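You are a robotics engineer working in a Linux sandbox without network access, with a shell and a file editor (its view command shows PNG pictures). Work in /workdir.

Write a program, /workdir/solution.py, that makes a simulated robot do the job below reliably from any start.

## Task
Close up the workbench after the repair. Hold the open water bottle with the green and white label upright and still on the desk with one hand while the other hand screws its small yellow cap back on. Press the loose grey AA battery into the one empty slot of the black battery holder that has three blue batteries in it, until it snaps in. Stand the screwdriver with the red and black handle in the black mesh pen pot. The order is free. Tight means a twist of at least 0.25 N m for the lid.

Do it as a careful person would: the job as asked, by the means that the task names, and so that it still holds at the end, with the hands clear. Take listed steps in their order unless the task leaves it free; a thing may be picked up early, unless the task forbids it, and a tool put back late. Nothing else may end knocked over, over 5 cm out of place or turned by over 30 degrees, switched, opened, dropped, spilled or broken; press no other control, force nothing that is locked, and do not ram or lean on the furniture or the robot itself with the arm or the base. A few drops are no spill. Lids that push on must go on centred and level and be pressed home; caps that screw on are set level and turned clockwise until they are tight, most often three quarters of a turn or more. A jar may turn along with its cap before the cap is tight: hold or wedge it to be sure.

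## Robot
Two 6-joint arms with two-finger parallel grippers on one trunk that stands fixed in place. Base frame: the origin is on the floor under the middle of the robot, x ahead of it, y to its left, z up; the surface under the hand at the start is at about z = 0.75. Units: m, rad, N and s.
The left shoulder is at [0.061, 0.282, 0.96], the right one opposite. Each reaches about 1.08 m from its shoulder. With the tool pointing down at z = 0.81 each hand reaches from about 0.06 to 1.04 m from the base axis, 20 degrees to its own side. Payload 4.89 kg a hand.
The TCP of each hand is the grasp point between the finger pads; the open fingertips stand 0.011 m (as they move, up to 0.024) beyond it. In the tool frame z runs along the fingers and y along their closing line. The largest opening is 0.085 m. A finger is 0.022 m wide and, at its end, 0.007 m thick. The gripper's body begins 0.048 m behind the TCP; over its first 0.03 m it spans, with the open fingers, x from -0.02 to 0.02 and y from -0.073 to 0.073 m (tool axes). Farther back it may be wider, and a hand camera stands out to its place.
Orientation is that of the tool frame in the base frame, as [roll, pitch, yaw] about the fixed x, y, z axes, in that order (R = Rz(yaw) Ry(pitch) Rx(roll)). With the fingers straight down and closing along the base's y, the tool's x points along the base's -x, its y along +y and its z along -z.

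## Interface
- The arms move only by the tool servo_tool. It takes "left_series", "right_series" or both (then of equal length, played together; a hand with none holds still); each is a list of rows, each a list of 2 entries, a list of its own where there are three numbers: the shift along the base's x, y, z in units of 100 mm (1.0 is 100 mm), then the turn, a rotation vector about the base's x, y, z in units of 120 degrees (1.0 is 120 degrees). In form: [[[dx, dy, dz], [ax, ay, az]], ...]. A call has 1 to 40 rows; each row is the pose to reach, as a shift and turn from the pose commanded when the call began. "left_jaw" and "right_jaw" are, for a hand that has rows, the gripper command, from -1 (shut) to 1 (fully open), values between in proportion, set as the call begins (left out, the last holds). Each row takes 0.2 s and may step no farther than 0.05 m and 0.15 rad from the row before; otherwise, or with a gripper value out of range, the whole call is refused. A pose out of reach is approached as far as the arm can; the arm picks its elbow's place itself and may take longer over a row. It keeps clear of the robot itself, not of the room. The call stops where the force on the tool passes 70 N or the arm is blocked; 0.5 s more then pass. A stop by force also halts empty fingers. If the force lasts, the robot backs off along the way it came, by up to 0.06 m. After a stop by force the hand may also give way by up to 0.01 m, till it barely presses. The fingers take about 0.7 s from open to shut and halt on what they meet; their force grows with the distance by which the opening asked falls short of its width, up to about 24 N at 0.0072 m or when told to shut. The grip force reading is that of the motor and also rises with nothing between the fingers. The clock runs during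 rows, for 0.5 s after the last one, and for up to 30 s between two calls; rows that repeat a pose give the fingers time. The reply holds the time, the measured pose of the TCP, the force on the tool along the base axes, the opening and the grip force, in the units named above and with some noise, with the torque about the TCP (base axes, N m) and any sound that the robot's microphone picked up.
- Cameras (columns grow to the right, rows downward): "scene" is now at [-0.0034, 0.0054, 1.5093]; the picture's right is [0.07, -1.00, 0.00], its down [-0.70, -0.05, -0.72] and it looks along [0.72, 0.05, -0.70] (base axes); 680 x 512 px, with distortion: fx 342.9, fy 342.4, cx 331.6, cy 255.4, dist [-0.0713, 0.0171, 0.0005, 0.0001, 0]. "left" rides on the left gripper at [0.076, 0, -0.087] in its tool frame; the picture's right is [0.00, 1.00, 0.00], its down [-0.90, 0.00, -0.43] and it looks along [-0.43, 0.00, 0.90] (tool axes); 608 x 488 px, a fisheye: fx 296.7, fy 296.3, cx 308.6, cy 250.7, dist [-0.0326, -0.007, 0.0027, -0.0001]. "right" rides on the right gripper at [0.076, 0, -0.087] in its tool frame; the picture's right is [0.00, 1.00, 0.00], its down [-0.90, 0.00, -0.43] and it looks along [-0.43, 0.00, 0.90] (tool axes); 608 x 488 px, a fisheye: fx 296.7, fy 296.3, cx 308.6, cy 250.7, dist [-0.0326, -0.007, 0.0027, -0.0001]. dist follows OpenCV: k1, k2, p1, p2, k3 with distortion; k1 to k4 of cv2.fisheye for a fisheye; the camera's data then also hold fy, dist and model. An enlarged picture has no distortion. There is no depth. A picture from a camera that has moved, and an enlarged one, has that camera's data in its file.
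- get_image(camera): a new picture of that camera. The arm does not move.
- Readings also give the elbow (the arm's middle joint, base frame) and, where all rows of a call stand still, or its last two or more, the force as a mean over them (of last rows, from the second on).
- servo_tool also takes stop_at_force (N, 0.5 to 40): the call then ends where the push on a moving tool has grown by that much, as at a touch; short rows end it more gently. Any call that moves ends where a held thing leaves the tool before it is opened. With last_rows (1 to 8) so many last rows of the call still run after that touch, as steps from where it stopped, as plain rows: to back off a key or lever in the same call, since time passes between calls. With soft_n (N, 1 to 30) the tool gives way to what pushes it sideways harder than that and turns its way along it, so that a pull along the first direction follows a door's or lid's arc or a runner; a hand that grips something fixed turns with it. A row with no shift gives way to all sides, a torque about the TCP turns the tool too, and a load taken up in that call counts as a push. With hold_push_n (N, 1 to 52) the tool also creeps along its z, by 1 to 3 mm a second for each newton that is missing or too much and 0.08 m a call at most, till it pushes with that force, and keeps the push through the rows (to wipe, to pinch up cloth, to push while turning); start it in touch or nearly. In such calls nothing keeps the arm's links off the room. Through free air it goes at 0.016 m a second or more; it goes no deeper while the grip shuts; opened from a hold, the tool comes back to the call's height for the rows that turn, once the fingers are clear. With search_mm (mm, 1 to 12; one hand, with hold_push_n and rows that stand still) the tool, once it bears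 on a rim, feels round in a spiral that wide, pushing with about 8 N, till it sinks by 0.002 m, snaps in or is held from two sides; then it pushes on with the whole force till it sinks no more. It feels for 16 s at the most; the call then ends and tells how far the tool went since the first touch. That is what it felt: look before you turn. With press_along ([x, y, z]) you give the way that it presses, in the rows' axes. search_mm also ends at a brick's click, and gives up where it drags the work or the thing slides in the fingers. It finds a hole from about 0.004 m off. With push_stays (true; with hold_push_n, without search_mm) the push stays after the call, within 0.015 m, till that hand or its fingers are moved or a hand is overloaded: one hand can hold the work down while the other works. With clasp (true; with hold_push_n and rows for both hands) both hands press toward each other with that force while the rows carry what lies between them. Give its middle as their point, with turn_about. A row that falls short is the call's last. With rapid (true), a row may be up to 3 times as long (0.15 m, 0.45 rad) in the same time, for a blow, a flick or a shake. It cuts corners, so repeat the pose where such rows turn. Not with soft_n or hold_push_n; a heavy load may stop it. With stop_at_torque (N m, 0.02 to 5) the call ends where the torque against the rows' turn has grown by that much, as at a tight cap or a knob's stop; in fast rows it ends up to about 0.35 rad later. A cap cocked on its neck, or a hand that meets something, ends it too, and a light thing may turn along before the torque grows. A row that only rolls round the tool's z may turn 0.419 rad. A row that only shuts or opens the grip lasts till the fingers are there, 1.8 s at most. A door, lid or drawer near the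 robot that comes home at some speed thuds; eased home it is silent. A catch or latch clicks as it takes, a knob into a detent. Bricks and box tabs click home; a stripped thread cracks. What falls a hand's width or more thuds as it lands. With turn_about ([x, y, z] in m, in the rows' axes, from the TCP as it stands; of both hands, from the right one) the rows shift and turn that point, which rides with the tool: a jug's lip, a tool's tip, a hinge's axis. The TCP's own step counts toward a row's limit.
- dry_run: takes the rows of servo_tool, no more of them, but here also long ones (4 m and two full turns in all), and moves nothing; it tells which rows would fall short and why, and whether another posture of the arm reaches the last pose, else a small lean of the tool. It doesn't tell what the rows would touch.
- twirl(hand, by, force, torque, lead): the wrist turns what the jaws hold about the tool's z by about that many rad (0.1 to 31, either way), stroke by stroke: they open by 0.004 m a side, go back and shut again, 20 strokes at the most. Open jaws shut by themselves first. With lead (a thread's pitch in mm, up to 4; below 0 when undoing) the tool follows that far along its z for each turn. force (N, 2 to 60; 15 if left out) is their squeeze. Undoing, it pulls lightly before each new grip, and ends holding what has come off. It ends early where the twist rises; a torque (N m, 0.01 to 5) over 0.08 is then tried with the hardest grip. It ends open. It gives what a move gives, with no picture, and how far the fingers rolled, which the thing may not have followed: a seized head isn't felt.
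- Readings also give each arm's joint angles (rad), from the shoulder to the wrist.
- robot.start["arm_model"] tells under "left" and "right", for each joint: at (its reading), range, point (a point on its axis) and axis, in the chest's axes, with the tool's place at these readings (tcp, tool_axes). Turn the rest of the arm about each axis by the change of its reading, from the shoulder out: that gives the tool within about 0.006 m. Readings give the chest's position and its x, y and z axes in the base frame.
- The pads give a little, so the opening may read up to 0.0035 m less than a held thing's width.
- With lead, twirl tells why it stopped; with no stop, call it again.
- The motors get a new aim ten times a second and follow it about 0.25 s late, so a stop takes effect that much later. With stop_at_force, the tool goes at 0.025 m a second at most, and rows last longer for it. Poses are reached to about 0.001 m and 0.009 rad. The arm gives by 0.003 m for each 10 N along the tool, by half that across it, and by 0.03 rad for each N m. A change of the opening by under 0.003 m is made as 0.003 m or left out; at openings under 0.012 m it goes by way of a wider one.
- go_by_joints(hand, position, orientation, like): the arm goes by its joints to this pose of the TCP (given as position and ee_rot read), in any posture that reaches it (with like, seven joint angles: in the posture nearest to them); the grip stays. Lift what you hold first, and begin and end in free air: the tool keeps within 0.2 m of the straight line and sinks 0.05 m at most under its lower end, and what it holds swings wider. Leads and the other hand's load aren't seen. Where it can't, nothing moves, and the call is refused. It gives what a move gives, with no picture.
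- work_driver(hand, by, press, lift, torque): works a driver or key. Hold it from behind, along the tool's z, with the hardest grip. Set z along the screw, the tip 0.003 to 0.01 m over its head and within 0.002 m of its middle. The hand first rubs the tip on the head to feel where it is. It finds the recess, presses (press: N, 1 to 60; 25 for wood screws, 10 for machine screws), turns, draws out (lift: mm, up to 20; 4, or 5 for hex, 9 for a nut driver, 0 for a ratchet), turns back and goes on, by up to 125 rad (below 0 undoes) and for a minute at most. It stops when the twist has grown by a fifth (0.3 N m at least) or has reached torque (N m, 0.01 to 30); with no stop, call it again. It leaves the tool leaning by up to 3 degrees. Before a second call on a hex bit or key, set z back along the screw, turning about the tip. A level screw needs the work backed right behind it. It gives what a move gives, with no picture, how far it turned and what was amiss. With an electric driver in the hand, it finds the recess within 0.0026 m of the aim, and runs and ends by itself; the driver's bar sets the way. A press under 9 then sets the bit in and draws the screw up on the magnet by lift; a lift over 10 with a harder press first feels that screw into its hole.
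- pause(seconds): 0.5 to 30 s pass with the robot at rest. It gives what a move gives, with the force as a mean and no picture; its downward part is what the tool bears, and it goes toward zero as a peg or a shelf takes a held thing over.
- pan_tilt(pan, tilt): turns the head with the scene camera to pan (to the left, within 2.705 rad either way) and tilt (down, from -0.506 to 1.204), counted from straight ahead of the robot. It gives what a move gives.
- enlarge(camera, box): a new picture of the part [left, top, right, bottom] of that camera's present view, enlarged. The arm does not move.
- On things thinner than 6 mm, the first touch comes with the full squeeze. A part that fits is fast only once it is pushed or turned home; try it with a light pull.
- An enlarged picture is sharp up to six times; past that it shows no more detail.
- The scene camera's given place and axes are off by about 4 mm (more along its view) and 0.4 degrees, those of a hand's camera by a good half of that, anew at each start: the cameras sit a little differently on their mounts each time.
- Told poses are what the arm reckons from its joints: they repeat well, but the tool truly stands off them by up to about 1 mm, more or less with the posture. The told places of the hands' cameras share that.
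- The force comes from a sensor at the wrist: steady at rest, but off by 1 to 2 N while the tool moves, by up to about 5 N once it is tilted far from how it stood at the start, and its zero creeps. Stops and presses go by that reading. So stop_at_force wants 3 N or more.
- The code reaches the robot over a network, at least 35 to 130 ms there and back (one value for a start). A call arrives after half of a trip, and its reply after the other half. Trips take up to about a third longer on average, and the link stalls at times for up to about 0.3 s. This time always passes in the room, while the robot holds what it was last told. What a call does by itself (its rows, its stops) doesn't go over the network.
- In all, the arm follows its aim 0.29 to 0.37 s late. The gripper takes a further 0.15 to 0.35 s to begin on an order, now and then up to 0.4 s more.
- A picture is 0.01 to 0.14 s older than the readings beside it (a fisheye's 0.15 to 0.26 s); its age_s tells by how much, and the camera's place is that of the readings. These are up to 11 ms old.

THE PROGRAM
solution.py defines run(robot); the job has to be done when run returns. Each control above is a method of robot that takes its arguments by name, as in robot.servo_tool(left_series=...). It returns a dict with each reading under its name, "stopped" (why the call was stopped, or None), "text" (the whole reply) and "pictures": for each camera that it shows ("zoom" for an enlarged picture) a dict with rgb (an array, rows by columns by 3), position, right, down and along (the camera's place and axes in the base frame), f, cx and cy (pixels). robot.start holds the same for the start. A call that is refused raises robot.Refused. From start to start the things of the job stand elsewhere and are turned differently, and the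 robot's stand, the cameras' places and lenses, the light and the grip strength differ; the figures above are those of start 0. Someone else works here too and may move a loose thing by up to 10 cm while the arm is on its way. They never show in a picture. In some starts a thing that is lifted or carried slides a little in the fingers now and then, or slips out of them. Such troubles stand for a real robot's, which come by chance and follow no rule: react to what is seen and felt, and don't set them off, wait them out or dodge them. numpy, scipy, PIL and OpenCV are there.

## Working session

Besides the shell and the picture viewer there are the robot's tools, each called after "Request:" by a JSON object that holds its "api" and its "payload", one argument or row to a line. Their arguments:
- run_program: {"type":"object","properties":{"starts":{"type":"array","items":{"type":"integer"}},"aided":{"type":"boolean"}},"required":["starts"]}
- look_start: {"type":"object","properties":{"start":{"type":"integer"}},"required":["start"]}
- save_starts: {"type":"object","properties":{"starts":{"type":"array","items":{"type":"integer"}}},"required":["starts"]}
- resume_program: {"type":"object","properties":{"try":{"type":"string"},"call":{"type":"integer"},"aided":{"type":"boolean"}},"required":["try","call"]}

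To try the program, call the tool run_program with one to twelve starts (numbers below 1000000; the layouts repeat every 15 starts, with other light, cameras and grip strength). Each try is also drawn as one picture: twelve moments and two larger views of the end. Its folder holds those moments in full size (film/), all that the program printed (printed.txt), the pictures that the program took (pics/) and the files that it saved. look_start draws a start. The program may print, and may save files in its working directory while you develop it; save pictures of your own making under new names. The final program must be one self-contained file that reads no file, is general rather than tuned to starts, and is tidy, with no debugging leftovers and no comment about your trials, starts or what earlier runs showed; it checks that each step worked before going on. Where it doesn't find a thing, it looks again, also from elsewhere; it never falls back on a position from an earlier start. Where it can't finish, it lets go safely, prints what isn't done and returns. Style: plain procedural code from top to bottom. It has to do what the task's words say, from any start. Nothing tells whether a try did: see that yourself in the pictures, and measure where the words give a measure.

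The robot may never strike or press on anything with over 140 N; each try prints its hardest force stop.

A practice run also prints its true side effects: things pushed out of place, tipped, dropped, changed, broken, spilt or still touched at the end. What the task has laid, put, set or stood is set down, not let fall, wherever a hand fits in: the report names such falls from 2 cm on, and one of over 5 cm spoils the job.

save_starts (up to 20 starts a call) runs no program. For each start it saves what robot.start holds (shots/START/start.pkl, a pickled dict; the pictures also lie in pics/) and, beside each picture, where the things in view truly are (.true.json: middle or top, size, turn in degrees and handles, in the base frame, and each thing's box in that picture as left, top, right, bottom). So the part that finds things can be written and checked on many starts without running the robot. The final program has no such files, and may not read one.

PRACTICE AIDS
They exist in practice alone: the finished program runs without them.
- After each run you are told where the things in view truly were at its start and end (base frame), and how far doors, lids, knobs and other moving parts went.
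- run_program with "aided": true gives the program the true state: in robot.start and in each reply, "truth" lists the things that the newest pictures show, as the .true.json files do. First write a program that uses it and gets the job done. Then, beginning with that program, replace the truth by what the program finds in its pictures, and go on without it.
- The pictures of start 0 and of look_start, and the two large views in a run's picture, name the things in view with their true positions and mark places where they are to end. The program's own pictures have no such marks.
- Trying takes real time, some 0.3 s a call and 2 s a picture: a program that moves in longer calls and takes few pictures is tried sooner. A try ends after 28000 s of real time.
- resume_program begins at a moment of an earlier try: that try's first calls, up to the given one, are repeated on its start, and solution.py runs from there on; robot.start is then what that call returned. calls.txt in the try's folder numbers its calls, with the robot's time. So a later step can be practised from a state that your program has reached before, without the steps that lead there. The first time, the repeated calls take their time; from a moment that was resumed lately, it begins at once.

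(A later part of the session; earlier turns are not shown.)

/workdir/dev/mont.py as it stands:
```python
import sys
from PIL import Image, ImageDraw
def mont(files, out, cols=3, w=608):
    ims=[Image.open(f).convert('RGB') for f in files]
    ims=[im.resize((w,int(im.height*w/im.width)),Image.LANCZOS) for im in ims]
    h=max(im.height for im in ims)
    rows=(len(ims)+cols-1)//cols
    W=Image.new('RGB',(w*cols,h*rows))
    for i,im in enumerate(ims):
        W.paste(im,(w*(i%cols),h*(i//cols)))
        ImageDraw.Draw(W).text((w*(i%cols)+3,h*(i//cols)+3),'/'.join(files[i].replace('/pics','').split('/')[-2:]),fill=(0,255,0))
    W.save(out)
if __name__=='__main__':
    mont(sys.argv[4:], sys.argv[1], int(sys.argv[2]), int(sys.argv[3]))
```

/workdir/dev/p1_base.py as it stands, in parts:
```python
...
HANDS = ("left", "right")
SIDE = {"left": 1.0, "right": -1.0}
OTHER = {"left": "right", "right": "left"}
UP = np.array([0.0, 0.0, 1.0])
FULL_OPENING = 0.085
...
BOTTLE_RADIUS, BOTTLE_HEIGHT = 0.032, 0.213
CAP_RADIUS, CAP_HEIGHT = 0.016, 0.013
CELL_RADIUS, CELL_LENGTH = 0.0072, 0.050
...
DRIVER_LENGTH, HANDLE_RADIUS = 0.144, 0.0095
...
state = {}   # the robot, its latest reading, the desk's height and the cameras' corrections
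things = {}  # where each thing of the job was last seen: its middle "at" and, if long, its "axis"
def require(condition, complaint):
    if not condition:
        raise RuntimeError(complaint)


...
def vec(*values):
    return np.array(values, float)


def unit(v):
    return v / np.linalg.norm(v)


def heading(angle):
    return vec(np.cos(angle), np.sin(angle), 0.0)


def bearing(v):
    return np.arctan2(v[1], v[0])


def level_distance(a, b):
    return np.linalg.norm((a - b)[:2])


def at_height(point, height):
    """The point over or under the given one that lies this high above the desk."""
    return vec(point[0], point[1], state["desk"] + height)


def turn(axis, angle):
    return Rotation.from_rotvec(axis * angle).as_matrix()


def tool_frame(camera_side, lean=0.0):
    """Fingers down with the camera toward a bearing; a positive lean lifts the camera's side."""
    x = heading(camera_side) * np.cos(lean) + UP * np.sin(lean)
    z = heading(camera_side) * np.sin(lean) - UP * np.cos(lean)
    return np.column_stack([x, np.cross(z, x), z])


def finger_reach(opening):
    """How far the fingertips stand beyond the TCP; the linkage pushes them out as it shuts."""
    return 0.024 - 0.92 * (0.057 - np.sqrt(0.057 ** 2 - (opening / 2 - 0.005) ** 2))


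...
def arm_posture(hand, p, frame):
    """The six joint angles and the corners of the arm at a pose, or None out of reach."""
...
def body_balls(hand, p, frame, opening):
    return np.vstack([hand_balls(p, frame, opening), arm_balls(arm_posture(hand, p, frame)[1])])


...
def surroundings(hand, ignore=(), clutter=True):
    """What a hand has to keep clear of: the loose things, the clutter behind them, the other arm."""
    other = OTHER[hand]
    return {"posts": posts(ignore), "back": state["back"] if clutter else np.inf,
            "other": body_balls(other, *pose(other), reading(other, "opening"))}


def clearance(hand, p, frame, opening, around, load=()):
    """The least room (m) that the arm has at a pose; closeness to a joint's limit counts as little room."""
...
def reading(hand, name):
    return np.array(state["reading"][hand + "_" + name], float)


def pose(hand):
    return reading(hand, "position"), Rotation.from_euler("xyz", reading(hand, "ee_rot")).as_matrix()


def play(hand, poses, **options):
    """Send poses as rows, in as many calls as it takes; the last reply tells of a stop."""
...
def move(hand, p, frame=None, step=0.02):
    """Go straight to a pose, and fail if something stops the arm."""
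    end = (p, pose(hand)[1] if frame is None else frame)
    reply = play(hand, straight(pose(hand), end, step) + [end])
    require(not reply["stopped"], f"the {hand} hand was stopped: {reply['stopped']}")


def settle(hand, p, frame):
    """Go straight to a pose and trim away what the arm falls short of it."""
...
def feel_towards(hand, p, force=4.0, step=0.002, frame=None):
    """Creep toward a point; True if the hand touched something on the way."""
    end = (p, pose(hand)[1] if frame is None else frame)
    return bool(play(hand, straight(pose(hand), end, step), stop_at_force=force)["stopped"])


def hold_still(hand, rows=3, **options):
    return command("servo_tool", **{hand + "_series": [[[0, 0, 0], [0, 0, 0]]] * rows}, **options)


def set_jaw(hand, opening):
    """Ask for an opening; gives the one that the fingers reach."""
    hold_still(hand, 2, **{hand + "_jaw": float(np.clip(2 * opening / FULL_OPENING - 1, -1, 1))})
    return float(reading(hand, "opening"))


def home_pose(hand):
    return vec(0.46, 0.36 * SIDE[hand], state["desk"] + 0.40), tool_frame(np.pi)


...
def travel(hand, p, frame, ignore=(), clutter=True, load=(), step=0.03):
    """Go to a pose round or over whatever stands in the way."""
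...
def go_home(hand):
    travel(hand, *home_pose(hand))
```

```bash
cd /workdir; sed -i 's/0\.131/0.134/g' dev/p1_base.py
cat > dev/p2_cam.py <<'EOF'


# ---------------------------------------------------------------- cameras

LENS_PLACE = vec(0.076, 0.0, -0.087)
LENS_AXES = np.array([[0.0, 1.0, 0.0], [-0.9022, 0.0, -0.4311], [-0.4311, 0.0, 0.9022]]).T


def view_of(picture, camera):
    """An enlarged picture with its camera's place and axes, corrected for the mount."""
    mount = state["mount"][camera]
    axes = np.column_stack([picture["right"], picture["down"], picture["along"]])
    return {"rgb": np.asarray(picture["rgb"]), "camera": camera,
            "eye": np.array(picture["position"]) + axes @ mount[:3], "axes": axes @ turn(mount[3:], 1.0),
            "f": vec(picture["f"], picture.get("fy", picture["f"])), "centre": vec(picture["cx"], picture["cy"])}


def project(view, points):
    local = (points - view["eye"]) @ view["axes"]
    return local[..., :2] / np.maximum(local[..., 2:], 1e-3) * view["f"] + view["centre"]


def rays(view, pixels):
    flat = (pixels - view["centre"]) / view["f"]
    return np.concatenate([flat, np.ones_like(flat[..., :1])], axis=-1) @ view["axes"].T


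def on_level(view, pixels, z):
    """Where the rays through these pixels meet a level plane."""
    way = rays(view, pixels)
    return view["eye"] + way * (z - view["eye"][2]) / np.minimum(way[..., 2:], -1e-3)


def enlarged(camera, middle, half):
    height, width = state["robot"].start["pictures"][camera]["rgb"].shape[:2]
    half = int(np.clip(half, 30, height / 2 - 1))
    u, v = int(np.clip(middle[0], half, width - half)), int(np.clip(middle[1], half, height - half))
    reply = command("enlarge", camera=camera, box=[u - half, v - half, u + half, v + half])
    return view_of(reply["pictures"]["zoom"], camera)


def hand_view(hand, point, radius):
    """An enlarged picture, from where the hand is, of a ball round a point."""
    p, frame = pose(hand)
    lens = state["robot"].start["pictures"][hand]
    local = (frame.T @ (point - p) - LENS_PLACE) @ LENS_AXES
    off_axis = np.arctan2(np.linalg.norm(local[:2]), local[2])
    middle = vec(lens["cx"], lens["cy"]) + lens["f"] * off_axis * unit(local[:2] + 1e-9)
    return enlarged(hand, middle, lens["f"] * np.arctan(radius / np.linalg.norm(local)))


def head_view(point, radius):
    """Turn the head to a point and take an enlarged picture of a ball round it."""
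    lens = state["robot"].start["pictures"]["scene"]
    way = point - np.array(lens["position"])
    dip = np.arctan2(-way[2], np.linalg.norm(way[:2]))
    tilt = min(dip, 1.2)
    command("pan_tilt", pan=float(bearing(way)), tilt=float(tilt))
    middle = vec(lens["cx"], lens["cy"] + lens["f"] * np.tan(dip - tilt))
    return enlarged("scene", middle, lens["f"] * radius / np.linalg.norm(way))
EOF
cat > dev/p3_aided.py <<'EOF'

import pickle
LOG = []
_command = command
def command(name, **arguments):
    reply = _command(name, **arguments)
    if 'truth' in reply and reply.get('pictures'):
        state['truth'] = reply['truth']
    if 'left_position' in reply:
        notes = [l for l in reply['text'].split('\n') if not l.startswith(('left', 'right', 'chest', 'head', 'time_s'))]
        if notes or reply['stopped']:
            print('   t=%.1f' % reply['time_s'], name, [n[:110] for n in notes])
    return reply

NAMES = {'bottle': 'water bottle', 'cap': 'lid', 'pot': 'pen pot', 'screwdriver': 'cross-head screwdriver', 'battery': 'AA battery', 'holder': "spare holder's second slot"}
def true_of(name, near=None):
    ts = [t for t in state['truth'] if t['name'] == NAMES[name]]
    if near is not None:
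        ts.sort(key=lambda t: np.linalg.norm(np.array(t['centre']) - near))
    return ts[0] if ts else None

def as_thing(name, t):
    thing = {'at': np.array(t['centre'], float)}
    if name in ('battery', 'holder'):
        thing['axis'] = heading(np.radians(t['yaw']))
    if name == 'screwdriver':
        thing['axis'] = -heading(np.radians(t['yaw']))
    return thing

def keep(tag, view):
    LOG.append(dict(tag=tag, view={k: v for k, v in view.items() if k != 'rgb'}, truth=state['truth'], poses={h: pose(h) for h in HANDS}, opening={h: float(reading(h, 'opening')) for h in HANDS}, time=state['reading']['time_s'], n=len(LOG)))
    cv2.imwrite('v%03d_%s.png' % (len(LOG) - 1, tag), view['rgb'][:, :, ::-1])
    pickle.dump(LOG, open('log.pkl', 'wb'))

def survey():
    for spot in ((0.42, -0.30), (0.42, 0.15), (0.80, 0.30)):
        keep('survey', head_view(at_height(spot, 0.03), 0.30))
        for name in NAMES:
            ts = [t for t in state['truth'] if t['name'] == NAMES[name]]
            if name == 'battery':
                ts = [t for t in ts if t['centre'][2] < 0.759]
            if ts:
                things[name] = as_thing(name, ts[0])
        for t in state['truth']:
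            if t['name'] == 'target box':
                state['back'] = t['centre'][0] - 0.125
    if 'battery' not in things:
        things['battery'] = {'at': vec(state['back'] - 0.088, things['cap']['at'][1] + 0.24, 0.757), 'axis': vec(0, -1, 0)}

def calibrate(hand):
    spot = vec(state['back'] - 0.08, 0.22 * SIDE[hand], state['desk'])
    for side, lean in ((180, 0), (110, 0), (250, 0), (180, -22), (180, 15)):
        frame = tool_frame(np.radians(side), np.radians(lean))
        look = frame @ LENS_AXES[:, 2]
        eye = spot - look * 0.36 / -look[2]
        travel(hand, eye - frame @ LENS_PLACE, frame)
        keep('cal_' + hand, hand_view(hand, spot - look * 0 + frame[:, 0] * 0.06, 0.17))

def sight(hand, name, wide=False):
    if wide:
        keep('wide_' + name, hand_view(hand, things[name]['at'], 0.16))
    t = true_of(name, things[name]['at'])
    if t is not None and np.linalg.norm(np.array(t['centre']) - things[name]['at']) < 0.15 and wide:
        if np.linalg.norm(np.array(t['centre']) - things[name]['at']) > 0.004:
            print('MOVED', name, things[name]['at'], t)
        things[name] = as_thing(name, t)
    at = at_height(things[name]['at'], 0.2) if name == 'bottle' else things[name]['at']
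    keep('near_' + name, hand_view(hand, at, {'bottle': 0.04, 'cap': 0.04, 'pot': 0.1, 'screwdriver': 0.1, 'battery': 0.045, 'holder': 0.06}[name]))
    t = true_of(name, things[name]['at'])
    if t is None or np.linalg.norm(np.array(t['centre']) - things[name]['at']) > 0.15:
        print('NOT SEEN', name)
        return False
    if np.linalg.norm(np.array(t['centre']) - things[name]['at']) > 0.004:
        print('MOVED', name, things[name]['at'], t)
    things[name] = as_thing(name, t)
    return True

def search(name):
    for hand in HANDS:
        go_home(hand)
    survey()

def in_hand(hand, name, held):
    p, frame = pose(hand)
    keep('held_' + name, hand_view(hand, p + frame @ held['at'], 0.1 if name == 'screwdriver' else 0.04))
    t = true_of(name, p + frame @ held['at'])
    now = frame.T @ (np.array(t['centre']) - p)
    axis = frame @ held['axis']
    print('HELD', name, 'expected', np.round(held['at'] * 1000, 1), 'true', np.round(now * 1000, 1), 'tilt', t['tilt'], 'yaw', t['yaw'], 'expected axis elev %.1f yaw %.1f' % (np.degrees(np.arcsin(axis[2])), np.degrees(bearing(axis))), 'opening', reading(hand, 'opening'))
    return held
EOF
cat > dev/p4_jobs.py <<'EOF'


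# ---------------------------------------------------------------- taking and putting down

WIDTH = {"cap": 2 * CAP_RADIUS, "battery": 2 * CELL_RADIUS, "screwdriver": 0.021}


def choose(hand, options, opening, around, load=()):
    """Of options (cost, poses), the one that best trades room against cost: its worth, room and poses."""
    best = (-np.inf, -1.0, None)
    for cost, poses in sorted(options, key=lambda option: option[0]):
        room = 0.03
        for place in poses:
            if room - cost <= best[0]:
                break
            room = min(room, clearance(hand, *place, opening, around, load))
        if room - cost > best[0]:
            best = (room - cost, room, poses)
    return best


def wrist_cost(hand, p, frame):
    """A slight liking for postures with the wrist near the middle of its range."""
    posture = arm_posture(hand, p, frame)
    return 1.0 if posture is None else 0.0005 * abs(posture[0][5]) + 0.002 * abs(np.cos(posture[0][4]))


def look_from_above(hand, name):
    """Bring the hand's camera over a thing and place it exactly."""
    height = {"bottle": 0.30, "pot": 0.27, "holder": 0.12}[name]
    for _ in range(3):
        above = at_height(things[name]["at"], height)
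        frames = [tool_frame(side) for side in np.radians(np.arange(0, 360, 20))]
        options = [(wrist_cost(hand, above, frame), [(above, frame)]) for frame in frames]
        _, room, poses = choose(hand, options, FULL_OPENING, surroundings(hand, clutter=name != "holder"))
        require(room > 0, f"the {hand} hand cannot get over the {name}")
        travel(hand, *poses[0], clutter=name != "holder")
        if not sight(hand, name, wide=True):
            search(name)
        elif level_distance(things[name]["at"], above) < 0.03:
            return
    require(False, f"the {name} was not found from close by")


def grasp_options(hand, name):
    """Ways to take a thing off the desk, each with the poses that lead in."""
    thing = things[name]
    point = thing["at"]
    if name == "cap":
        ways = [(side, lean, 0.0005 * abs(lean)) for side in np.radians(np.arange(0, 360, 15))
                for lean in (0, 10, -10, 20, -20, 30)]
    elif name == "battery":
        ways = [(bearing(sign * thing["axis"]), lean, 0.002 * (sign > 0) + 0.0004 * abs(lean))
                for sign in (-1, 1) for lean in (0, 12, -12, 30, 40, 50, 60)]
    else:
        point = point - 0.050 * thing["axis"]
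        ways = [(bearing(thing["axis"]), lean, 0.0004 * abs(40 - lean)) for lean in (50, 40, 30, 15, 0)]
        ways += [(bearing(-thing["axis"]), lean, 0.0004 * (45 + lean)) for lean in (-25, -15, 0)]
    options = []
    for side, lean, cost in ways:
        lean = np.radians(lean)
        frame = tool_frame(side, lean)
        depth = (point[2] - state["desk"] - 0.0025 - 0.011 * abs(np.sin(lean))) / np.cos(lean)
        p = point + frame[:, 2] * (depth - finger_reach(WIDTH[name]))
        poses = [(p - frame[:, 2] * back, frame) for back in (0.0, 0.04, 0.08)]
        options.append((cost + wrist_cost(hand, p, frame), poses))
    return options


def plan_grasp(hand, name):
    return choose(hand, grasp_options(hand, name), WIDTH[name] + 0.02, surroundings(hand, ignore=[name]))


def holds(hand, name):
    return abs(reading(hand, "opening") - WIDTH[name]) < 0.005 and reading(hand, "grip_force") > 8


def pick_up(hand, name):
    """Take a thing off the desk and lift it a little; gives its place and axis in the tool's frame."""
    set_jaw(hand, WIDTH[name] + 0.02)
    for _ in range(5):
        _, room, poses = plan_grasp(hand, name)
        print('plan', name, hand, 'room %.3f' % room, 'tool z', np.round(poses[0][1][:, 2], 2))
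        require(room > 0, f"there is no room to take the {name}")
        travel(hand, *poses[-1])
        expected = things[name]["at"]
        if not sight(hand, name, wide=True):
            search(name)
        elif level_distance(things[name]["at"], expected) < 0.01:
            break
    else:
        require(False, f"the {name} was not found from close by")
    p, frame = plan_grasp(hand, name)[2][0]
    settle(hand, p - 0.025 * frame[:, 2], frame)
    require(not feel_towards(hand, p, force=6.0, step=0.005), f"the fingers met something beside the {name}")
    set_jaw(hand, 0.0)
    require(holds(hand, name), f"the fingers missed the {name}")
    p, frame = pose(hand)
    held = {"at": frame.T @ (things[name]["at"] - p), "axis": frame.T @ things[name].get("axis", UP)}
    held["at"][1] = 0.0
    move(hand, p + 0.025 * UP, step=0.008)
    require(holds(hand, name), f"the {name} slipped out")
    return held


def load_of(name, held):
    """A held thing as balls in the tool's frame."""
    half, radius = {"cap": (0.0, 0.018), "battery": (0.018, 0.009), "screwdriver": (0.063, 0.011)}[name]
    return [np.append(held["at"] + along * held["axis"], radius) for along in np.linspace(-half, half, 7)]


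def pose_for(held, at, axis, spin):
    """The tool's pose that brings a held thing to a place and axis, turned about that axis by spin."""
    start = tool_frame(np.pi)
    frame = turn(axis, spin) @ Rotation.align_vectors([axis], [start @ held["axis"]])[0].as_matrix() @ start
    return at - frame @ held["at"], frame


def level_pose(held, at, axis):
    """The tool's pose that brings a held battery to a place and axis, its fingers at one height."""
    across = np.cross(UP, axis) * -np.sign(held["axis"][0])
    in_tool = np.column_stack([held["axis"], vec(0, 1, 0), np.cross(held["axis"], vec(0, 1, 0))])
    frame = np.column_stack([axis, -across, np.cross(axis, -across)]) @ in_tool.T
    if frame[2, 2] > 0:
        frame = turn(axis, np.pi) @ frame
    return at - frame @ held["at"], frame


def withdraw(hand, distance):
    p, frame = pose(hand)
    move(hand, p - distance * frame[:, 2], step=0.012)


def move_aside(hand, name, held):
    """Lay a held thing on the nearest open stretch of desk between it and the other things."""
    p, frame = pose(hand)
    here = p + frame @ held["at"]
    around = surroundings(hand, ignore=[name])
    options = []
    for other in state["first_seen"]:
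        for share in np.linspace(0.1, 1.0, 10):
            shift = (other - here) * share * vec(1, 1, 0)
            spot = at_height(here + shift, 0.025)
            options.append((0.02 * np.linalg.norm(shift), [(p + shift, frame), (spot, tool_frame(bearing(frame[:, 0])))]))
    _, room, poses = choose(hand, options, WIDTH[name] + 0.02, around)
    travel(hand, *poses[0], ignore=[name], load=load_of(name, held), step=0.02)
    require(feel_towards(hand, poses[0][0] - 0.04 * UP), "the desk was not felt")
    p, frame = pose(hand)
    things[name]["at"] = p + frame @ held["at"]
    move(hand, p + 0.002 * UP)
    set_jaw(hand, WIDTH[name] + 0.012)
    withdraw(hand, 0.05)


# ---------------------------------------------------------------- the bottle's cap


def hold_options(hand):
    options = []
    for side in np.radians(np.arange(0, 360, 10)):
        for dip in np.radians([14, 21, 28]):
            for camera_up in (False, True):
                frame = tool_frame(side, np.pi / 2 - dip)
                if not camera_up:
                    frame = frame * vec(-1, -1, 1)
                p = at_height(things["bottle"]["at"], 0.11) - 0.003 * heading(side)
                poses = [(p - back * heading(side), frame) for back in (0.0, 0.04, 0.075)]
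                poses.append((poses[-1][0] + 0.12 * UP, frame))
                options.append((wrist_cost(hand, p, frame) + 0.005 * camera_up * dip + 0.005 * dip, poses))
    return options


def plan_hold(hand):
    around = surroundings(hand, ignore=["bottle", "cap"])
    over_neck = at_height(things["bottle"]["at"], BOTTLE_HEIGHT + 0.015)
    capping = [body_balls(OTHER[hand], over_neck, tool_frame(side), 0.04) for side in np.radians(np.arange(0, 360, 45))]
    around["other"] = np.vstack([balls[4:23] for balls in capping] + [capping[0]])
    return choose(hand, hold_options(hand), FULL_OPENING, around)


def hold_bottle(hand):
    set_jaw(hand, FULL_OPENING)
    for _ in range(4):
        _, room, poses = plan_hold(hand)
        print('plan hold', hand, 'room %.3f' % room, 'tool z', np.round(poses[0][1][:, 2], 2), 'x', np.round(poses[0][1][:, 0], 2), np.round(arm_posture(hand, *poses[0])[0], 2))
        require(room > 0, "there is no room to hold the bottle")
        travel(hand, *poses[2], ignore=["cap"])
        expected = things["bottle"]["at"]
        if not sight(hand, "bottle", wide=True):
            search("bottle")
        elif level_distance(things["bottle"]["at"], expected) < 0.004:
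            break
    else:
        require(False, "the bottle was not found from close by")
    p, frame = poses[0]
    require(not feel_towards(hand, p, force=4.0, step=0.005), "the hand met something beside the bottle")
    settle(hand, p, frame)
    set_jaw(hand, 2 * BOTTLE_RADIUS + 0.003)
    opening = set_jaw(hand, 2 * BOTTLE_RADIUS - 0.009)
    print('hold', opening, reading(hand, 'grip_force'))
    require(opening > 2 * BOTTLE_RADIUS - 0.007, "the fingers missed the bottle")


def let_go_of_bottle(hand):
    set_jaw(hand, 2 * BOTTLE_RADIUS + 0.003)
    set_jaw(hand, FULL_OPENING)
    p, frame = pose(hand)
    move(hand, p - 0.075 * heading(bearing(frame[:, 2])), step=0.01)


def cap_bottle():
    look_from_above("right", "bottle")
    go_home("right")
    plans = {hand: plan_hold(hand)[0] for hand in HANDS}
    print('hold plans', plans)
    steady = "left" if plans["left"] > plans["right"] - 0.008 else "right"
    hand = OTHER[steady]
    held = pick_up(hand, "cap")
    held = in_hand(hand, "cap", held)
    load = load_of("cap", held)
    wait = at_height(things["bottle"]["at"] + vec(0, 0.15 * SIDE[hand], 0), 0.33)
    travel(hand, wait, tool_frame(np.pi), ignore=["cap"], load=load, step=0.02)
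    require(holds(hand, "cap"), "the cap slipped out")
    hold_bottle(steady)
    require(holds(hand, "cap"), "the cap slipped out")
    around = surroundings(hand, ignore=["cap", "bottle"])
    options = []
    for spin in np.radians(np.arange(0, 360, 20)):
        poses = [pose_for(held, at_height(things["bottle"]["at"], BOTTLE_HEIGHT + up), UP, spin) for up in (0.0, 0.06)]
        options.append((wrist_cost(hand, *poses[0]), poses))
    _, room, poses = choose(hand, options, WIDTH["cap"], around)
    travel(hand, *poses[1], ignore=["cap"], load=load, step=0.02)
    sight(hand, "bottle")
    held = in_hand(hand, "cap", held)
    require(holds(hand, "cap"), "the cap slipped out")
    frame = poses[0][1]
    neck = at_height(things["bottle"]["at"], BOTTLE_HEIGHT)
    settle(hand, neck + 0.012 * UP - frame @ held["at"], frame)
    held = in_hand(hand, "cap", held)
    touched = feel_towards(hand, neck - 0.008 * UP - frame @ held["at"], step=0.001)
    print('cap touch', touched, pose(hand)[0] + frame @ held["at"])
    hold_still(hand, 3, hold_push_n=5)
    print('cap pushed', pose(hand)[0] + frame @ held["at"])
    set_jaw(hand, WIDTH["cap"] + 0.012)
    withdraw(hand, 0.05)
    keep('seated', hand_view(hand, neck, 0.04)); print(true_of('cap'))
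    keep('seated_head', head_view(neck, 0.1))
    upright = tool_frame(bearing(frame[:, 0]))
    grip = neck + UP * (finger_reach(WIDTH["cap"]) - 0.004)
    settle(hand, grip + 0.02 * UP, upright)
    settle(hand, grip, upright)
    for _ in range(3):
        reply = command("twirl", hand=hand, by=7.0, force=24, torque=0.36, lead=3.0)
        print({k: v for k, v in reply.items() if k not in ('text', 'truth', 'pictures') and not k.startswith(('left', 'right', 'chest'))}, pose(hand)[0])
        if reply["stopped"]:
            break
    rest = reading(hand, "torque"), reading(steady, "torque")
    set_jaw(hand, 0.0)
    p, frame = pose(hand)
    reply = play(hand, [(p, turn(UP, -0.02 * k) @ frame) for k in range(1, 16)], stop_at_torque=0.33)
    print('final twist', reading(hand, "torque") - rest[0], reading(steady, "torque") - rest[1], Rotation.from_matrix(pose(hand)[1] @ frame.T).as_rotvec())
    set_jaw(hand, WIDTH["cap"] + 0.016)
    withdraw(hand, 0.06)
    keep('capped', hand_view(hand, neck, 0.04)); print(true_of('cap'), true_of('bottle'))
    del things["cap"]
    go_home(hand)
    let_go_of_bottle(steady)
    go_home(steady)


# ---------------------------------------------------------------- the battery


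def fit_battery():
    hand = "left" if things["holder"]["at"][1] > 0 else "right"
    set_jaw(hand, FULL_OPENING)
    look_from_above(hand, "holder")
    p, frame = pose(hand)
    move(hand, at_height(p, 0.30), step=0.03)
    held = pick_up(hand, "battery")
    if abs(held["axis"][2]) > 0.3:
        move_aside(hand, "battery", held)
        held = pick_up(hand, "battery")
    held = in_hand(hand, "battery", held)
    load = load_of("battery", held)
    slot = things["holder"]
    p, frame = level_pose(held, at_height(slot["at"], 0.07), slot["axis"])
    p = p - 0.035 * heading(bearing(frame[:, 0]))
    lifted = pose(hand)[0]
    move(hand, vec(lifted[0], lifted[1], p[2]))
    travel(hand, p, frame, ignore=["battery"], clutter=False, load=load, step=0.02)
    require(holds(hand, "battery"), "the battery slipped out")
    sight(hand, "holder")
    held = in_hand(hand, "battery", held)
    slot = things["holder"]
    p, frame = level_pose(held, at_height(slot["at"], 0.035), slot["axis"])
    settle(hand, p + 0.01 * UP, frame)
    settle(hand, p, frame)
    held = in_hand(hand, "battery", held)
    require(feel_towards(hand, p - 0.022 * UP, step=0.001), "the holder was not felt")
    p = pose(hand)[0]
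    print('battery touch', p + frame @ held["at"])
    move(hand, p + 0.001 * UP)
    set_jaw(hand, WIDTH["battery"] + 0.008)
    move(hand, p + 0.06 * UP)
    keep('laid', hand_view(hand, slot["at"], 0.06)); print(true_of('battery', slot["at"]))
    set_jaw(hand, 0.0)
    upright = tool_frame(bearing(frame[:, 0]))
    settle(hand, at_height(slot["at"], 0.032 + finger_reach(0.0)), upright)
    require(feel_towards(hand, at_height(slot["at"], 0.015 + finger_reach(0.0)), step=0.001), "the battery was not felt")
    print('press from', pose(hand)[0][2] - finger_reach(0.0))
    reply = hold_still(hand, 10, hold_push_n=16)
    print('pressed', pose(hand)[0][2] - finger_reach(0.0), reading(hand, 'force'))
    move(hand, at_height(slot["at"], 0.11))
    keep('pressed', hand_view(hand, slot["at"], 0.06)); print(true_of('battery', slot["at"]))
    move(hand, at_height(slot["at"], 0.30), step=0.03)
    del things["battery"]
    go_home(hand)


# ---------------------------------------------------------------- the screwdriver


def pot_options(hand, held):
    options = []
    floor = at_height(things["pot"]["at"], 0.004)
    for side in np.radians(np.arange(0, 360, 45)):
        axis = -(UP * np.cos(0.22) + heading(side) * np.sin(0.22))
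        for spin in np.radians(np.arange(0, 360, 20)):
            p, frame = pose_for(held, floor - axis * DRIVER_LENGTH / 2, axis, spin)
            poses = [(p, frame), (p + 0.06 * UP, frame), (p - 0.05 * frame[:, 2], frame), (p + 0.125 * UP, frame)]
            options.append((wrist_cost(hand, p, frame) + 0.01 * (1 + frame[2, 2]), poses))
    return options


def stand_screwdriver():
    hand = "left" if things["screwdriver"]["at"][1] + things["pot"]["at"][1] > 0.1 else "right"
    look_from_above(hand, "pot")
    held = pick_up(hand, "screwdriver")
    held = in_hand(hand, "screwdriver", held)
    load = load_of("screwdriver", held)
    for _ in range(3):
        _, room, poses = choose(hand, pot_options(hand, held), WIDTH["screwdriver"] + 0.02,
                                surroundings(hand, ignore=["screwdriver", "pot"]))
        print('plan pot room %.3f' % room, np.round(poses[0][1][:, 2], 2), np.round(arm_posture(hand, *poses[0])[0], 2))
        travel(hand, *poses[-1], ignore=["screwdriver"], load=load, step=0.02)
        require(holds(hand, "screwdriver"), "the screwdriver slipped out")
        expected = things["pot"]["at"]
        sight(hand, "pot", wide=True)
        if level_distance(expected, things["pot"]["at"]) < 0.004:
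            break
    held = in_hand(hand, "screwdriver", held)
    keep('held_head', head_view(pose(hand)[0] - 0.07 * UP, 0.15))
    p, frame = poses[0]
    touched = feel_towards(hand, p - 0.015 * UP, step=0.005)
    print('pot touch', touched, pose(hand)[0] - p)
    held = in_hand(hand, "screwdriver", held)
    set_jaw(hand, WIDTH["screwdriver"] + 0.004)
    set_jaw(hand, WIDTH["screwdriver"] + 0.025)
    withdraw(hand, 0.06)
    keep('stood', hand_view(hand, at_height(things["pot"]["at"], 0.08), 0.1)); print(true_of('screwdriver'), true_of('pot'))
    del things["screwdriver"]
    things["pot"]["sticks_out"] = 0.05
    go_home(hand)
    keep('stood_head', head_view(at_height(things["pot"]["at"], 0.08), 0.15))


def run(robot):
    state.update(robot=robot, reading=robot.start, desk=0.75, back=0.45,
                 mount={camera: np.zeros(6) for camera in HANDS + ("scene",)})
    for hand in HANDS:
        go_home(hand)
    survey()
    state["first_seen"] = [thing["at"] for name, thing in things.items() if name != "holder"]
    for hand in HANDS:
        calibrate(hand)
        go_home(hand)
    for job in (cap_bottle, fit_battery, stand_screwdriver):
        try:
            job()
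        except RuntimeError as trouble:
            print("TROUBLE", trouble, state["reading"]["time_s"])
            keep('trouble', head_view(at_height((0.45, 0.0), 0.0), 0.4)); print([true_of(n) for n in NAMES])
            return
EOF
cat dev/p1_base.py dev/p2_cam.py dev/p3_aided.py dev/p4_jobs.py > solution.py; python3 -c "import solution"
```

```text
(no output)
```

Request:
{"api": "run_program", "payload": {
  "starts": [0],
  "aided": true
}}

```text
start 0: the program crashed; ended at 100 s after 40 calls; force stops 0; side effects: none; picture: runs/005_start0/film.png
truly, at the start (base frame, m): water bottle middle [0.572, 0.132, 0.856], turned -77.0 degrees; spare holder's second slot middle [0.922, 0.373, 0.76], turned 122.0 degrees; cross-head screwdriver middle [0.52, -0.352, 0.759], turned 107.0 degrees; pen pot middle [0.589, -0.075, 0.799], turned -18.0 degrees; jumper wire middle [0.715, 0.491, 0.83]; jumper wire middle [0.707, 0.507, 0.833]; near flywheel middle [0.725, 0.574, 0.9], turned to -0.0 degrees (shut 0.0, open 360.0); adapter cord middle [0.655, 0.234, 0.752]; AA battery middle [0.57, 0.23, 0.757], turned -90.0 degrees; lid middle [0.51, -0.01, 0.756], turned -90.0 degrees; target box middle [0.783, -0.12, 0.851], turned -90.0 degrees; hot glue stick middle [0.768, 0.312, 0.763], turned -16.0 degrees; hot glue stick middle [0.771, 0.323, 0.763], turned -16.0 degrees; hot glue stick middle [0.774, 0.335, 0.763], turned -16.0 degrees; jumper wire middle [0.746, 0.39, 0.762]; opened glue stick pack middle [0.775, 0.349, 0.76], turned -106.0 degrees
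truly, at the end (base frame, m): water bottle middle [0.572, 0.132, 0.856], turned -77.0 degrees; spare holder's second slot middle [0.922, 0.373, 0.76], turned 122.0 degrees; cross-head screwdriver middle [0.52, -0.352, 0.759], turned 107.0 degrees; pen pot middle [0.589, -0.075, 0.799], turned -18.0 degrees; near flywheel middle [0.725, 0.574, 0.9], turned to -0.0 degrees (shut 0.0, open 360.0); jumper wire middle [0.707, 0.507, 0.833]; AA battery middle [0.57, 0.23, 0.757], turned -90.0 degrees; jumper wire middle [0.715, 0.491, 0.83]
truly, parts that move: near flywheel turns from 0 (shut) to 360 (open) degrees: -0 at the start, -0 to -0 on the way, -0 at the end; test button slides from 0 (shut) to 2 (open) mm: -0 at the start, -0 to -0 on the way, -0 at the end
hold plans {'left': np.float64(-0.11428970885906573), 'right': np.float64(-0.1142179257386107)}
Traceback (most recent call last):
  File "solution.py", line 854, in run
    job()
    ~~~^^
  File "solution.py", line 692, in cap_bottle
    held = pick_up(hand, "cap")
  File "solution.py", line 556, in pick_up
    _, room, poses = plan_grasp(hand, name)
                     ~~~~~~~~~~^^^^^^^^^^^^
  File "solution.py", line 545, in plan_grasp
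    return choose(hand, grasp_options(hand, name), WIDTH[name] + 0.02, surroundings(hand, ignore=[name]))
                        ~~~~~~~~~~~~~^^^^^^^^^^^^
  File "solution.py", line 521, in grasp_options
    thing = things[name]
            ~~~~~~^^^^^^
KeyError: 'cap'
```

```bash
cd /workdir; wc -l dev/p*.py; ls runs/005_start0; python3 -c "
import pickle
L=pickle.load(open('runs/005_start0/log.pkl','rb'))
for e in L: print(e['tag'], e['time'], [t['name'] for t in e['truth']][:20] if e['n']<3 else '')
"; python3 dev/mont.py /tmp/a.png 4 400 $(ls runs/005_start0/v*.png | head -8)
```

```text
  324 dev/p1_base.py
   60 dev/p2_cam.py
   90 dev/p3_aided.py
  384 dev/p4_jobs.py
  858 total
calls.txt
film
film.png
log.pkl
pics
printed.txt
solution.py
v000_survey.png
v001_survey.png
v002_survey.png
v003_cal_left.png
v004_cal_left.png
v005_cal_left.png
v006_cal_left.png
v007_cal_left.png
v008_cal_right.png
v009_cal_right.png
v010_cal_right.png
v011_cal_right.png
v012_cal_right.png
v013_wide_bottle.png
v014_near_bottle.png
survey 7.6 ['water bottle', "spare holder's second slot", 'cross-head screwdriver', 'pen pot', 'near flywheel', 'jumper wire', 'AA battery', 'jumper wire']
survey 9.4 ['water bottle', "spare holder's second slot", 'cross-head screwdriver', 'pen pot', 'near flywheel', 'jumper wire', 'AA battery', 'jumper wire']
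survey 10.8 ['water bottle', "spare holder's second slot", 'cross-head screwdriver', 'pen pot', 'near flywheel', 'jumper wire', 'AA battery', 'jumper wire']
cal_left 14.3 
cal_left 19.8 
cal_left 29.3 
cal_left 34.4 
cal_left 42.6 
cal_right 49.7 
cal_right 54.6 
cal_right 64.2 
cal_right 75.4 
cal_right 83.4 
wide_bottle 92.2 
near_bottle 92.2 
```

View /tmp/a.png

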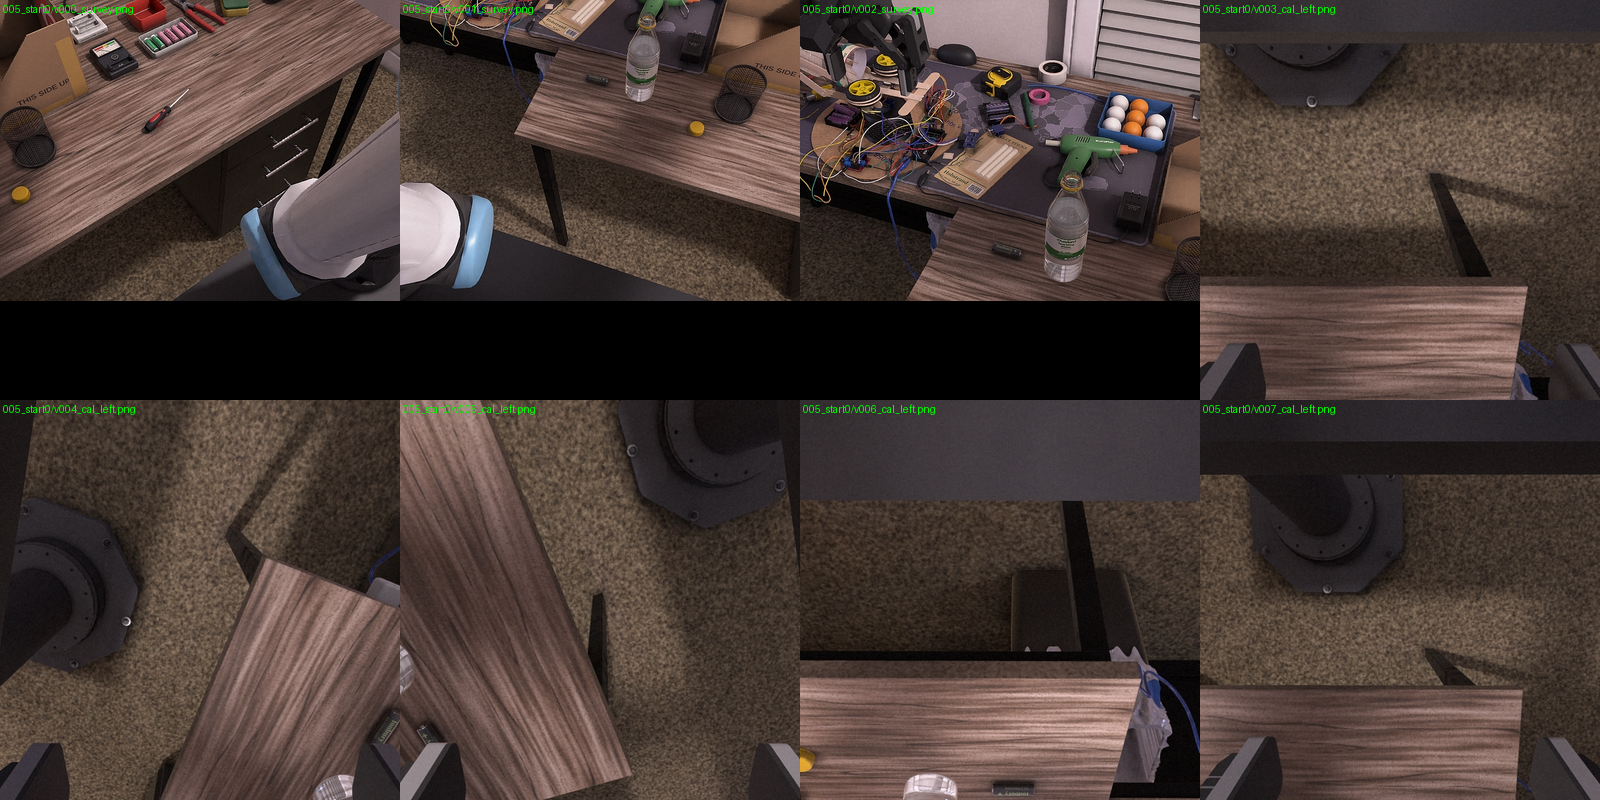

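```bash
cd /workdir; python3 - <<'EOF'
s=open('dev/p3_aided.py').read()
a=s.index('def survey():'); b=s.index('def calibrate')
s=s[:a]+'''FIXED = {'target box': (0.783, -0.12), "spare holder's second slot": (0.922, 0.373), 'adapter cord': (0.655, 0.234), 'opened glue stick pack': (0.775, 0.349)}
def survey():
    for spot in ((0.42, -0.30), (0.42, 0.15), (0.80, 0.30)):
        keep('survey', head_view(at_height(spot, 0.03), 0.30))
    if 'offset' not in state:
        t = [t for t in state['robot'].start['truth'] if t['name'] in FIXED][0]
        off = state['offset'] = np.round((np.array(t['centre'][:2]) - FIXED[t['name']]) * 20) / 20
        state['back'] = 0.66 + off[0]
        things['battery'] = {'at': vec(0.57 + off[0], 0.23 + off[1], 0.757), 'axis': vec(0, -1, 0)}
        things['cap'] = {'at': vec(0.51 + off[0], -0.01 + off[1], 0.7565)}
        things['holder'] = {'at': vec(0.9217 + off[0], 0.3727 + off[1], 0.76), 'axis': heading(np.radians(122))}
        print('offset', off)
    for name in ('bottle', 'pot', 'screwdriver'):
        if name in things or 'surveyed' not in state:
            things[name] = as_thing(name, true_of(name))
    state['surveyed'] = True

'''+s[b:]
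s=s.replace("""def sight(hand, name, wide=False):
""","""def sight(hand, name, wide=False):
    if name in ('cap', 'battery', 'holder'):
        command('get_image', camera=hand)
""")
s=s.replace("    t = true_of(name, p + frame @ held['at'])\n","    t = true_of(name, p + frame @ held['at'])\n    if t is None or np.linalg.norm(np.array(t['centre']) - p) > 0.1:\n        command('get_image', camera=hand)\n        t = true_of(name, p + frame @ held['at'])\n")
s=s.replace("    print('HELD'","    print('t=%.1f' % state['reading']['time_s'], 'HELD'")
open('dev/p3_aided.py','w').write(s)
EOF
cat > dev/t_plan.py <<'EOF'
import pickle, time, json, sys
src=''.join(open('/workdir/dev/'+f).read() for f in ('p1_base.py','p2_cam.py','p4_jobs.py')); exec(src)
OFF={0:(0,0),1:(-.1,-.1),2:(0,0),3:(-.15,0),4:(-.15,-.05),5:(-.15,-.05),6:(-.15,-.05),7:(-.2,-.05),8:(-.15,-.05),9:(-.2,-.05),10:(-.1,-.05),11:(0,0),12:(0,0),13:(-.2,-.05),14:(0,0)}
def setpose(h,p,R,o=0.085):
    state['reading'][h+'_position']=p; state['reading'][h+'_ee_rot']=Rotation.from_matrix(R).as_euler('xyz'); state['reading'][h+'_opening']=o
def load(s):
    off=OFF[s]; state.update(desk=0.75,back=0.66+off[0],reading={}); things.clear()
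    for h in HANDS: setpose(h,*home_pose(h))
    T={t['name']:t for t in json.load(open(f'/workdir/shots/{s}/pics/000_scene.true.json'))['things']}
    things['battery'] = {'at': vec(0.57 + off[0], 0.23 + off[1], 0.757), 'axis': vec(0, -1, 0)}
    things['cap'] = {'at': vec(0.51 + off[0], -0.01 + off[1], 0.7565)}
    things['bottle']={'at':vec(*T['water bottle']['centre'])}; things['pot']={'at':vec(*T['pen pot']['centre'])}
    t=T['cross-head screwdriver']; things['screwdriver']={'at':vec(*t['centre']),'axis':-heading(np.radians(t['yaw']))}
if __name__=='__main__':
  np.set_printoptions(precision=2,suppress=True)
  for s in range(15):
    load(s); t=time.time(); out='%2d '%s
    for h in HANDS:
        w,room,poses=plan_hold(h); z=poses[0][1][:,2]
        out+='%s hold %.3f az %4.0f dip %2.0f up %d | '%(h[0],room,np.degrees(bearing(z)),-np.degrees(np.arcsin(z[2])),poses[0][1][2,0]>0)
    for h,n in (('right','cap'),('left','cap'),('left','battery'),('right','screwdriver')):
        w,room,poses=plan_grasp(h,n); out+='%s %s %.3f lean %3.0f | '%(h[0],n[:3],room,np.degrees(np.arcsin(poses[0][1][2,0])))
    p,R=poses[0]; held={'at':R.T@(things[n]['at']-p),'axis':R.T@things[n]['axis']}
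    w,room,poses=choose(h,pot_options(h,held),0.04,surroundings(h,ignore=['screwdriver','pot']))
    print(out,'pot %.3f'%room,poses[0][1][:,2],'%.1fs'%(time.time()-t))
EOF
python3 dev/t_plan.py
```

```text
 0 l hold 0.030 az  -20 dip 28 up 0 | r hold 0.030 az   40 dip 21 up 0 | r cap 0.027 lean   0 | l cap 0.027 lean   0 | l bat 0.021 lean   0 | r scr 0.030 lean  40 |  pot 0.030 [ 0.59  0.2  -0.78] 0.1s
 1 l hold 0.030 az  -50 dip 21 up 0 | r hold 0.030 az   10 dip 28 up 0 | r cap 0.030 lean -20 | l cap 0.030 lean -20 | l bat 0.021 lean   0 | r scr 0.030 lean  15 |  pot 0.030 [ 0.81 -0.38 -0.45] 0.2s
 2 l hold 0.030 az  -30 dip 21 up 0 | r hold 0.030 az   20 dip 21 up 0 | r cap 0.028 lean -10 | l cap 0.028 lean -10 | l bat 0.021 lean   0 | r scr 0.030 lean  40 |  pot 0.030 [ 0.69  0.19 -0.7 ] 0.2s
 3 l hold 0.030 az  -10 dip 28 up 0 | r hold 0.030 az   10 dip 28 up 0 | r cap 0.030 lean   0 | l cap 0.030 lean   0 | l bat 0.021 lean   0 | r scr 0.011 lean   0 |  pot 0.012 [ 0.65  0.73 -0.22] 0.2s
 4 l hold 0.030 az -110 dip 21 up 0 | r hold 0.030 az   80 dip 28 up 0 | r cap 0.030 lean   0 | l cap 0.030 lean  10 | l bat 0.021 lean   0 | r scr 0.022 lean  40 |  pot 0.030 [ 0.22 -0.58 -0.79] 0.3s
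 5 l hold 0.030 az  -20 dip 28 up 0 | r hold 0.030 az   30 dip 28 up 0 | r cap 0.030 lean   0 | l cap 0.030 lean   0 | l bat 0.021 lean   0 | r scr 0.030 lean  40 |  pot 0.030 [ 0.05  0.61 -0.79] 0.2s
 6 l hold 0.030 az -100 dip 21 up 0 | r hold 0.030 az  100 dip 28 up 0 | r cap 0.030 lean   0 | l cap 0.030 lean  10 | l bat 0.021 lean   0 | r scr -0.006 lean  40 |  pot 0.030 [ 0.44 -0.42 -0.79] 0.3s
 7 l hold 0.028 az -100 dip 28 up 0 | r hold 0.030 az   80 dip 28 up 0 | r cap 0.030 lean   0 | l cap 0.030 lean   0 | l bat 0.008 lean  50 | r scr 0.030 lean  15 |  pot 0.030 [ 0.33  0.83 -0.45] 0.3s
 8 l hold 0.024 az    0 dip 28 up 0 | r hold 0.024 az    0 dip 28 up 0 | r cap 0.030 lean   0 | l cap 0.030 lean   0 | l bat 0.021 lean   0 | r scr 0.014 lean   0 |  pot 0.014 [ 0.17  0.98 -0.04] 0.4s
 9 l hold -0.003 az   30 dip 28 up 0 | r hold 0.030 az  100 dip 21 up 0 | r cap 0.030 lean   0 | l cap 0.030 lean   0 | l bat 0.020 lean  12 | r scr 0.024 lean  15 |  pot 0.030 [ 0.33  0.83 -0.45] 0.3s
10 l hold 0.030 az  -30 dip 28 up 0 | r hold 0.030 az   30 dip 28 up 0 | r cap 0.025 lean -10 | l cap 0.025 lean -10 | l bat 0.021 lean   0 | r scr 0.030 lean  40 |  pot 0.030 [ 0.66  0.06 -0.75] 0.2s
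11 l hold 0.030 az  -40 dip 28 up 0 | r hold 0.030 az   10 dip 28 up 0 | r cap 0.025 lean  10 | l cap 0.030 lean   0 | l bat 0.021 lean   0 | r scr 0.025 lean   0 |  pot 0.030 [ 0.86 -0.46 -0.21] 0.2s
12 l hold 0.028 az  -10 dip 14 up 0 | r hold 0.028 az  -10 dip 14 up 0 | r cap 0.030 lean   0 | l cap 0.030 lean   0 | l bat 0.021 lean   0 | r scr 0.030 lean  40 |  pot 0.030 [ 0.69  0.19 -0.7 ] 0.2s
13 l hold 0.011 az   30 dip 28 up 0 | r hold 0.026 az   40 dip 28 up 0 | r cap 0.030 lean   0 | l cap 0.030 lean -10 | l bat 0.021 lean   0 | r scr 0.030 lean  40 |  pot 0.030 [-0.21  0.58 -0.79] 0.4s
14 l hold 0.030 az  -20 dip 21 up 0 | r hold 0.030 az   30 dip 21 up 0 | r cap 0.030 lean   0 | l cap 0.030 lean   0 | l bat 0.021 lean   0 | r scr 0.019 lean  50 |  pot 0.030 [ 0.46 -0.   -0.89] 0.1s
```

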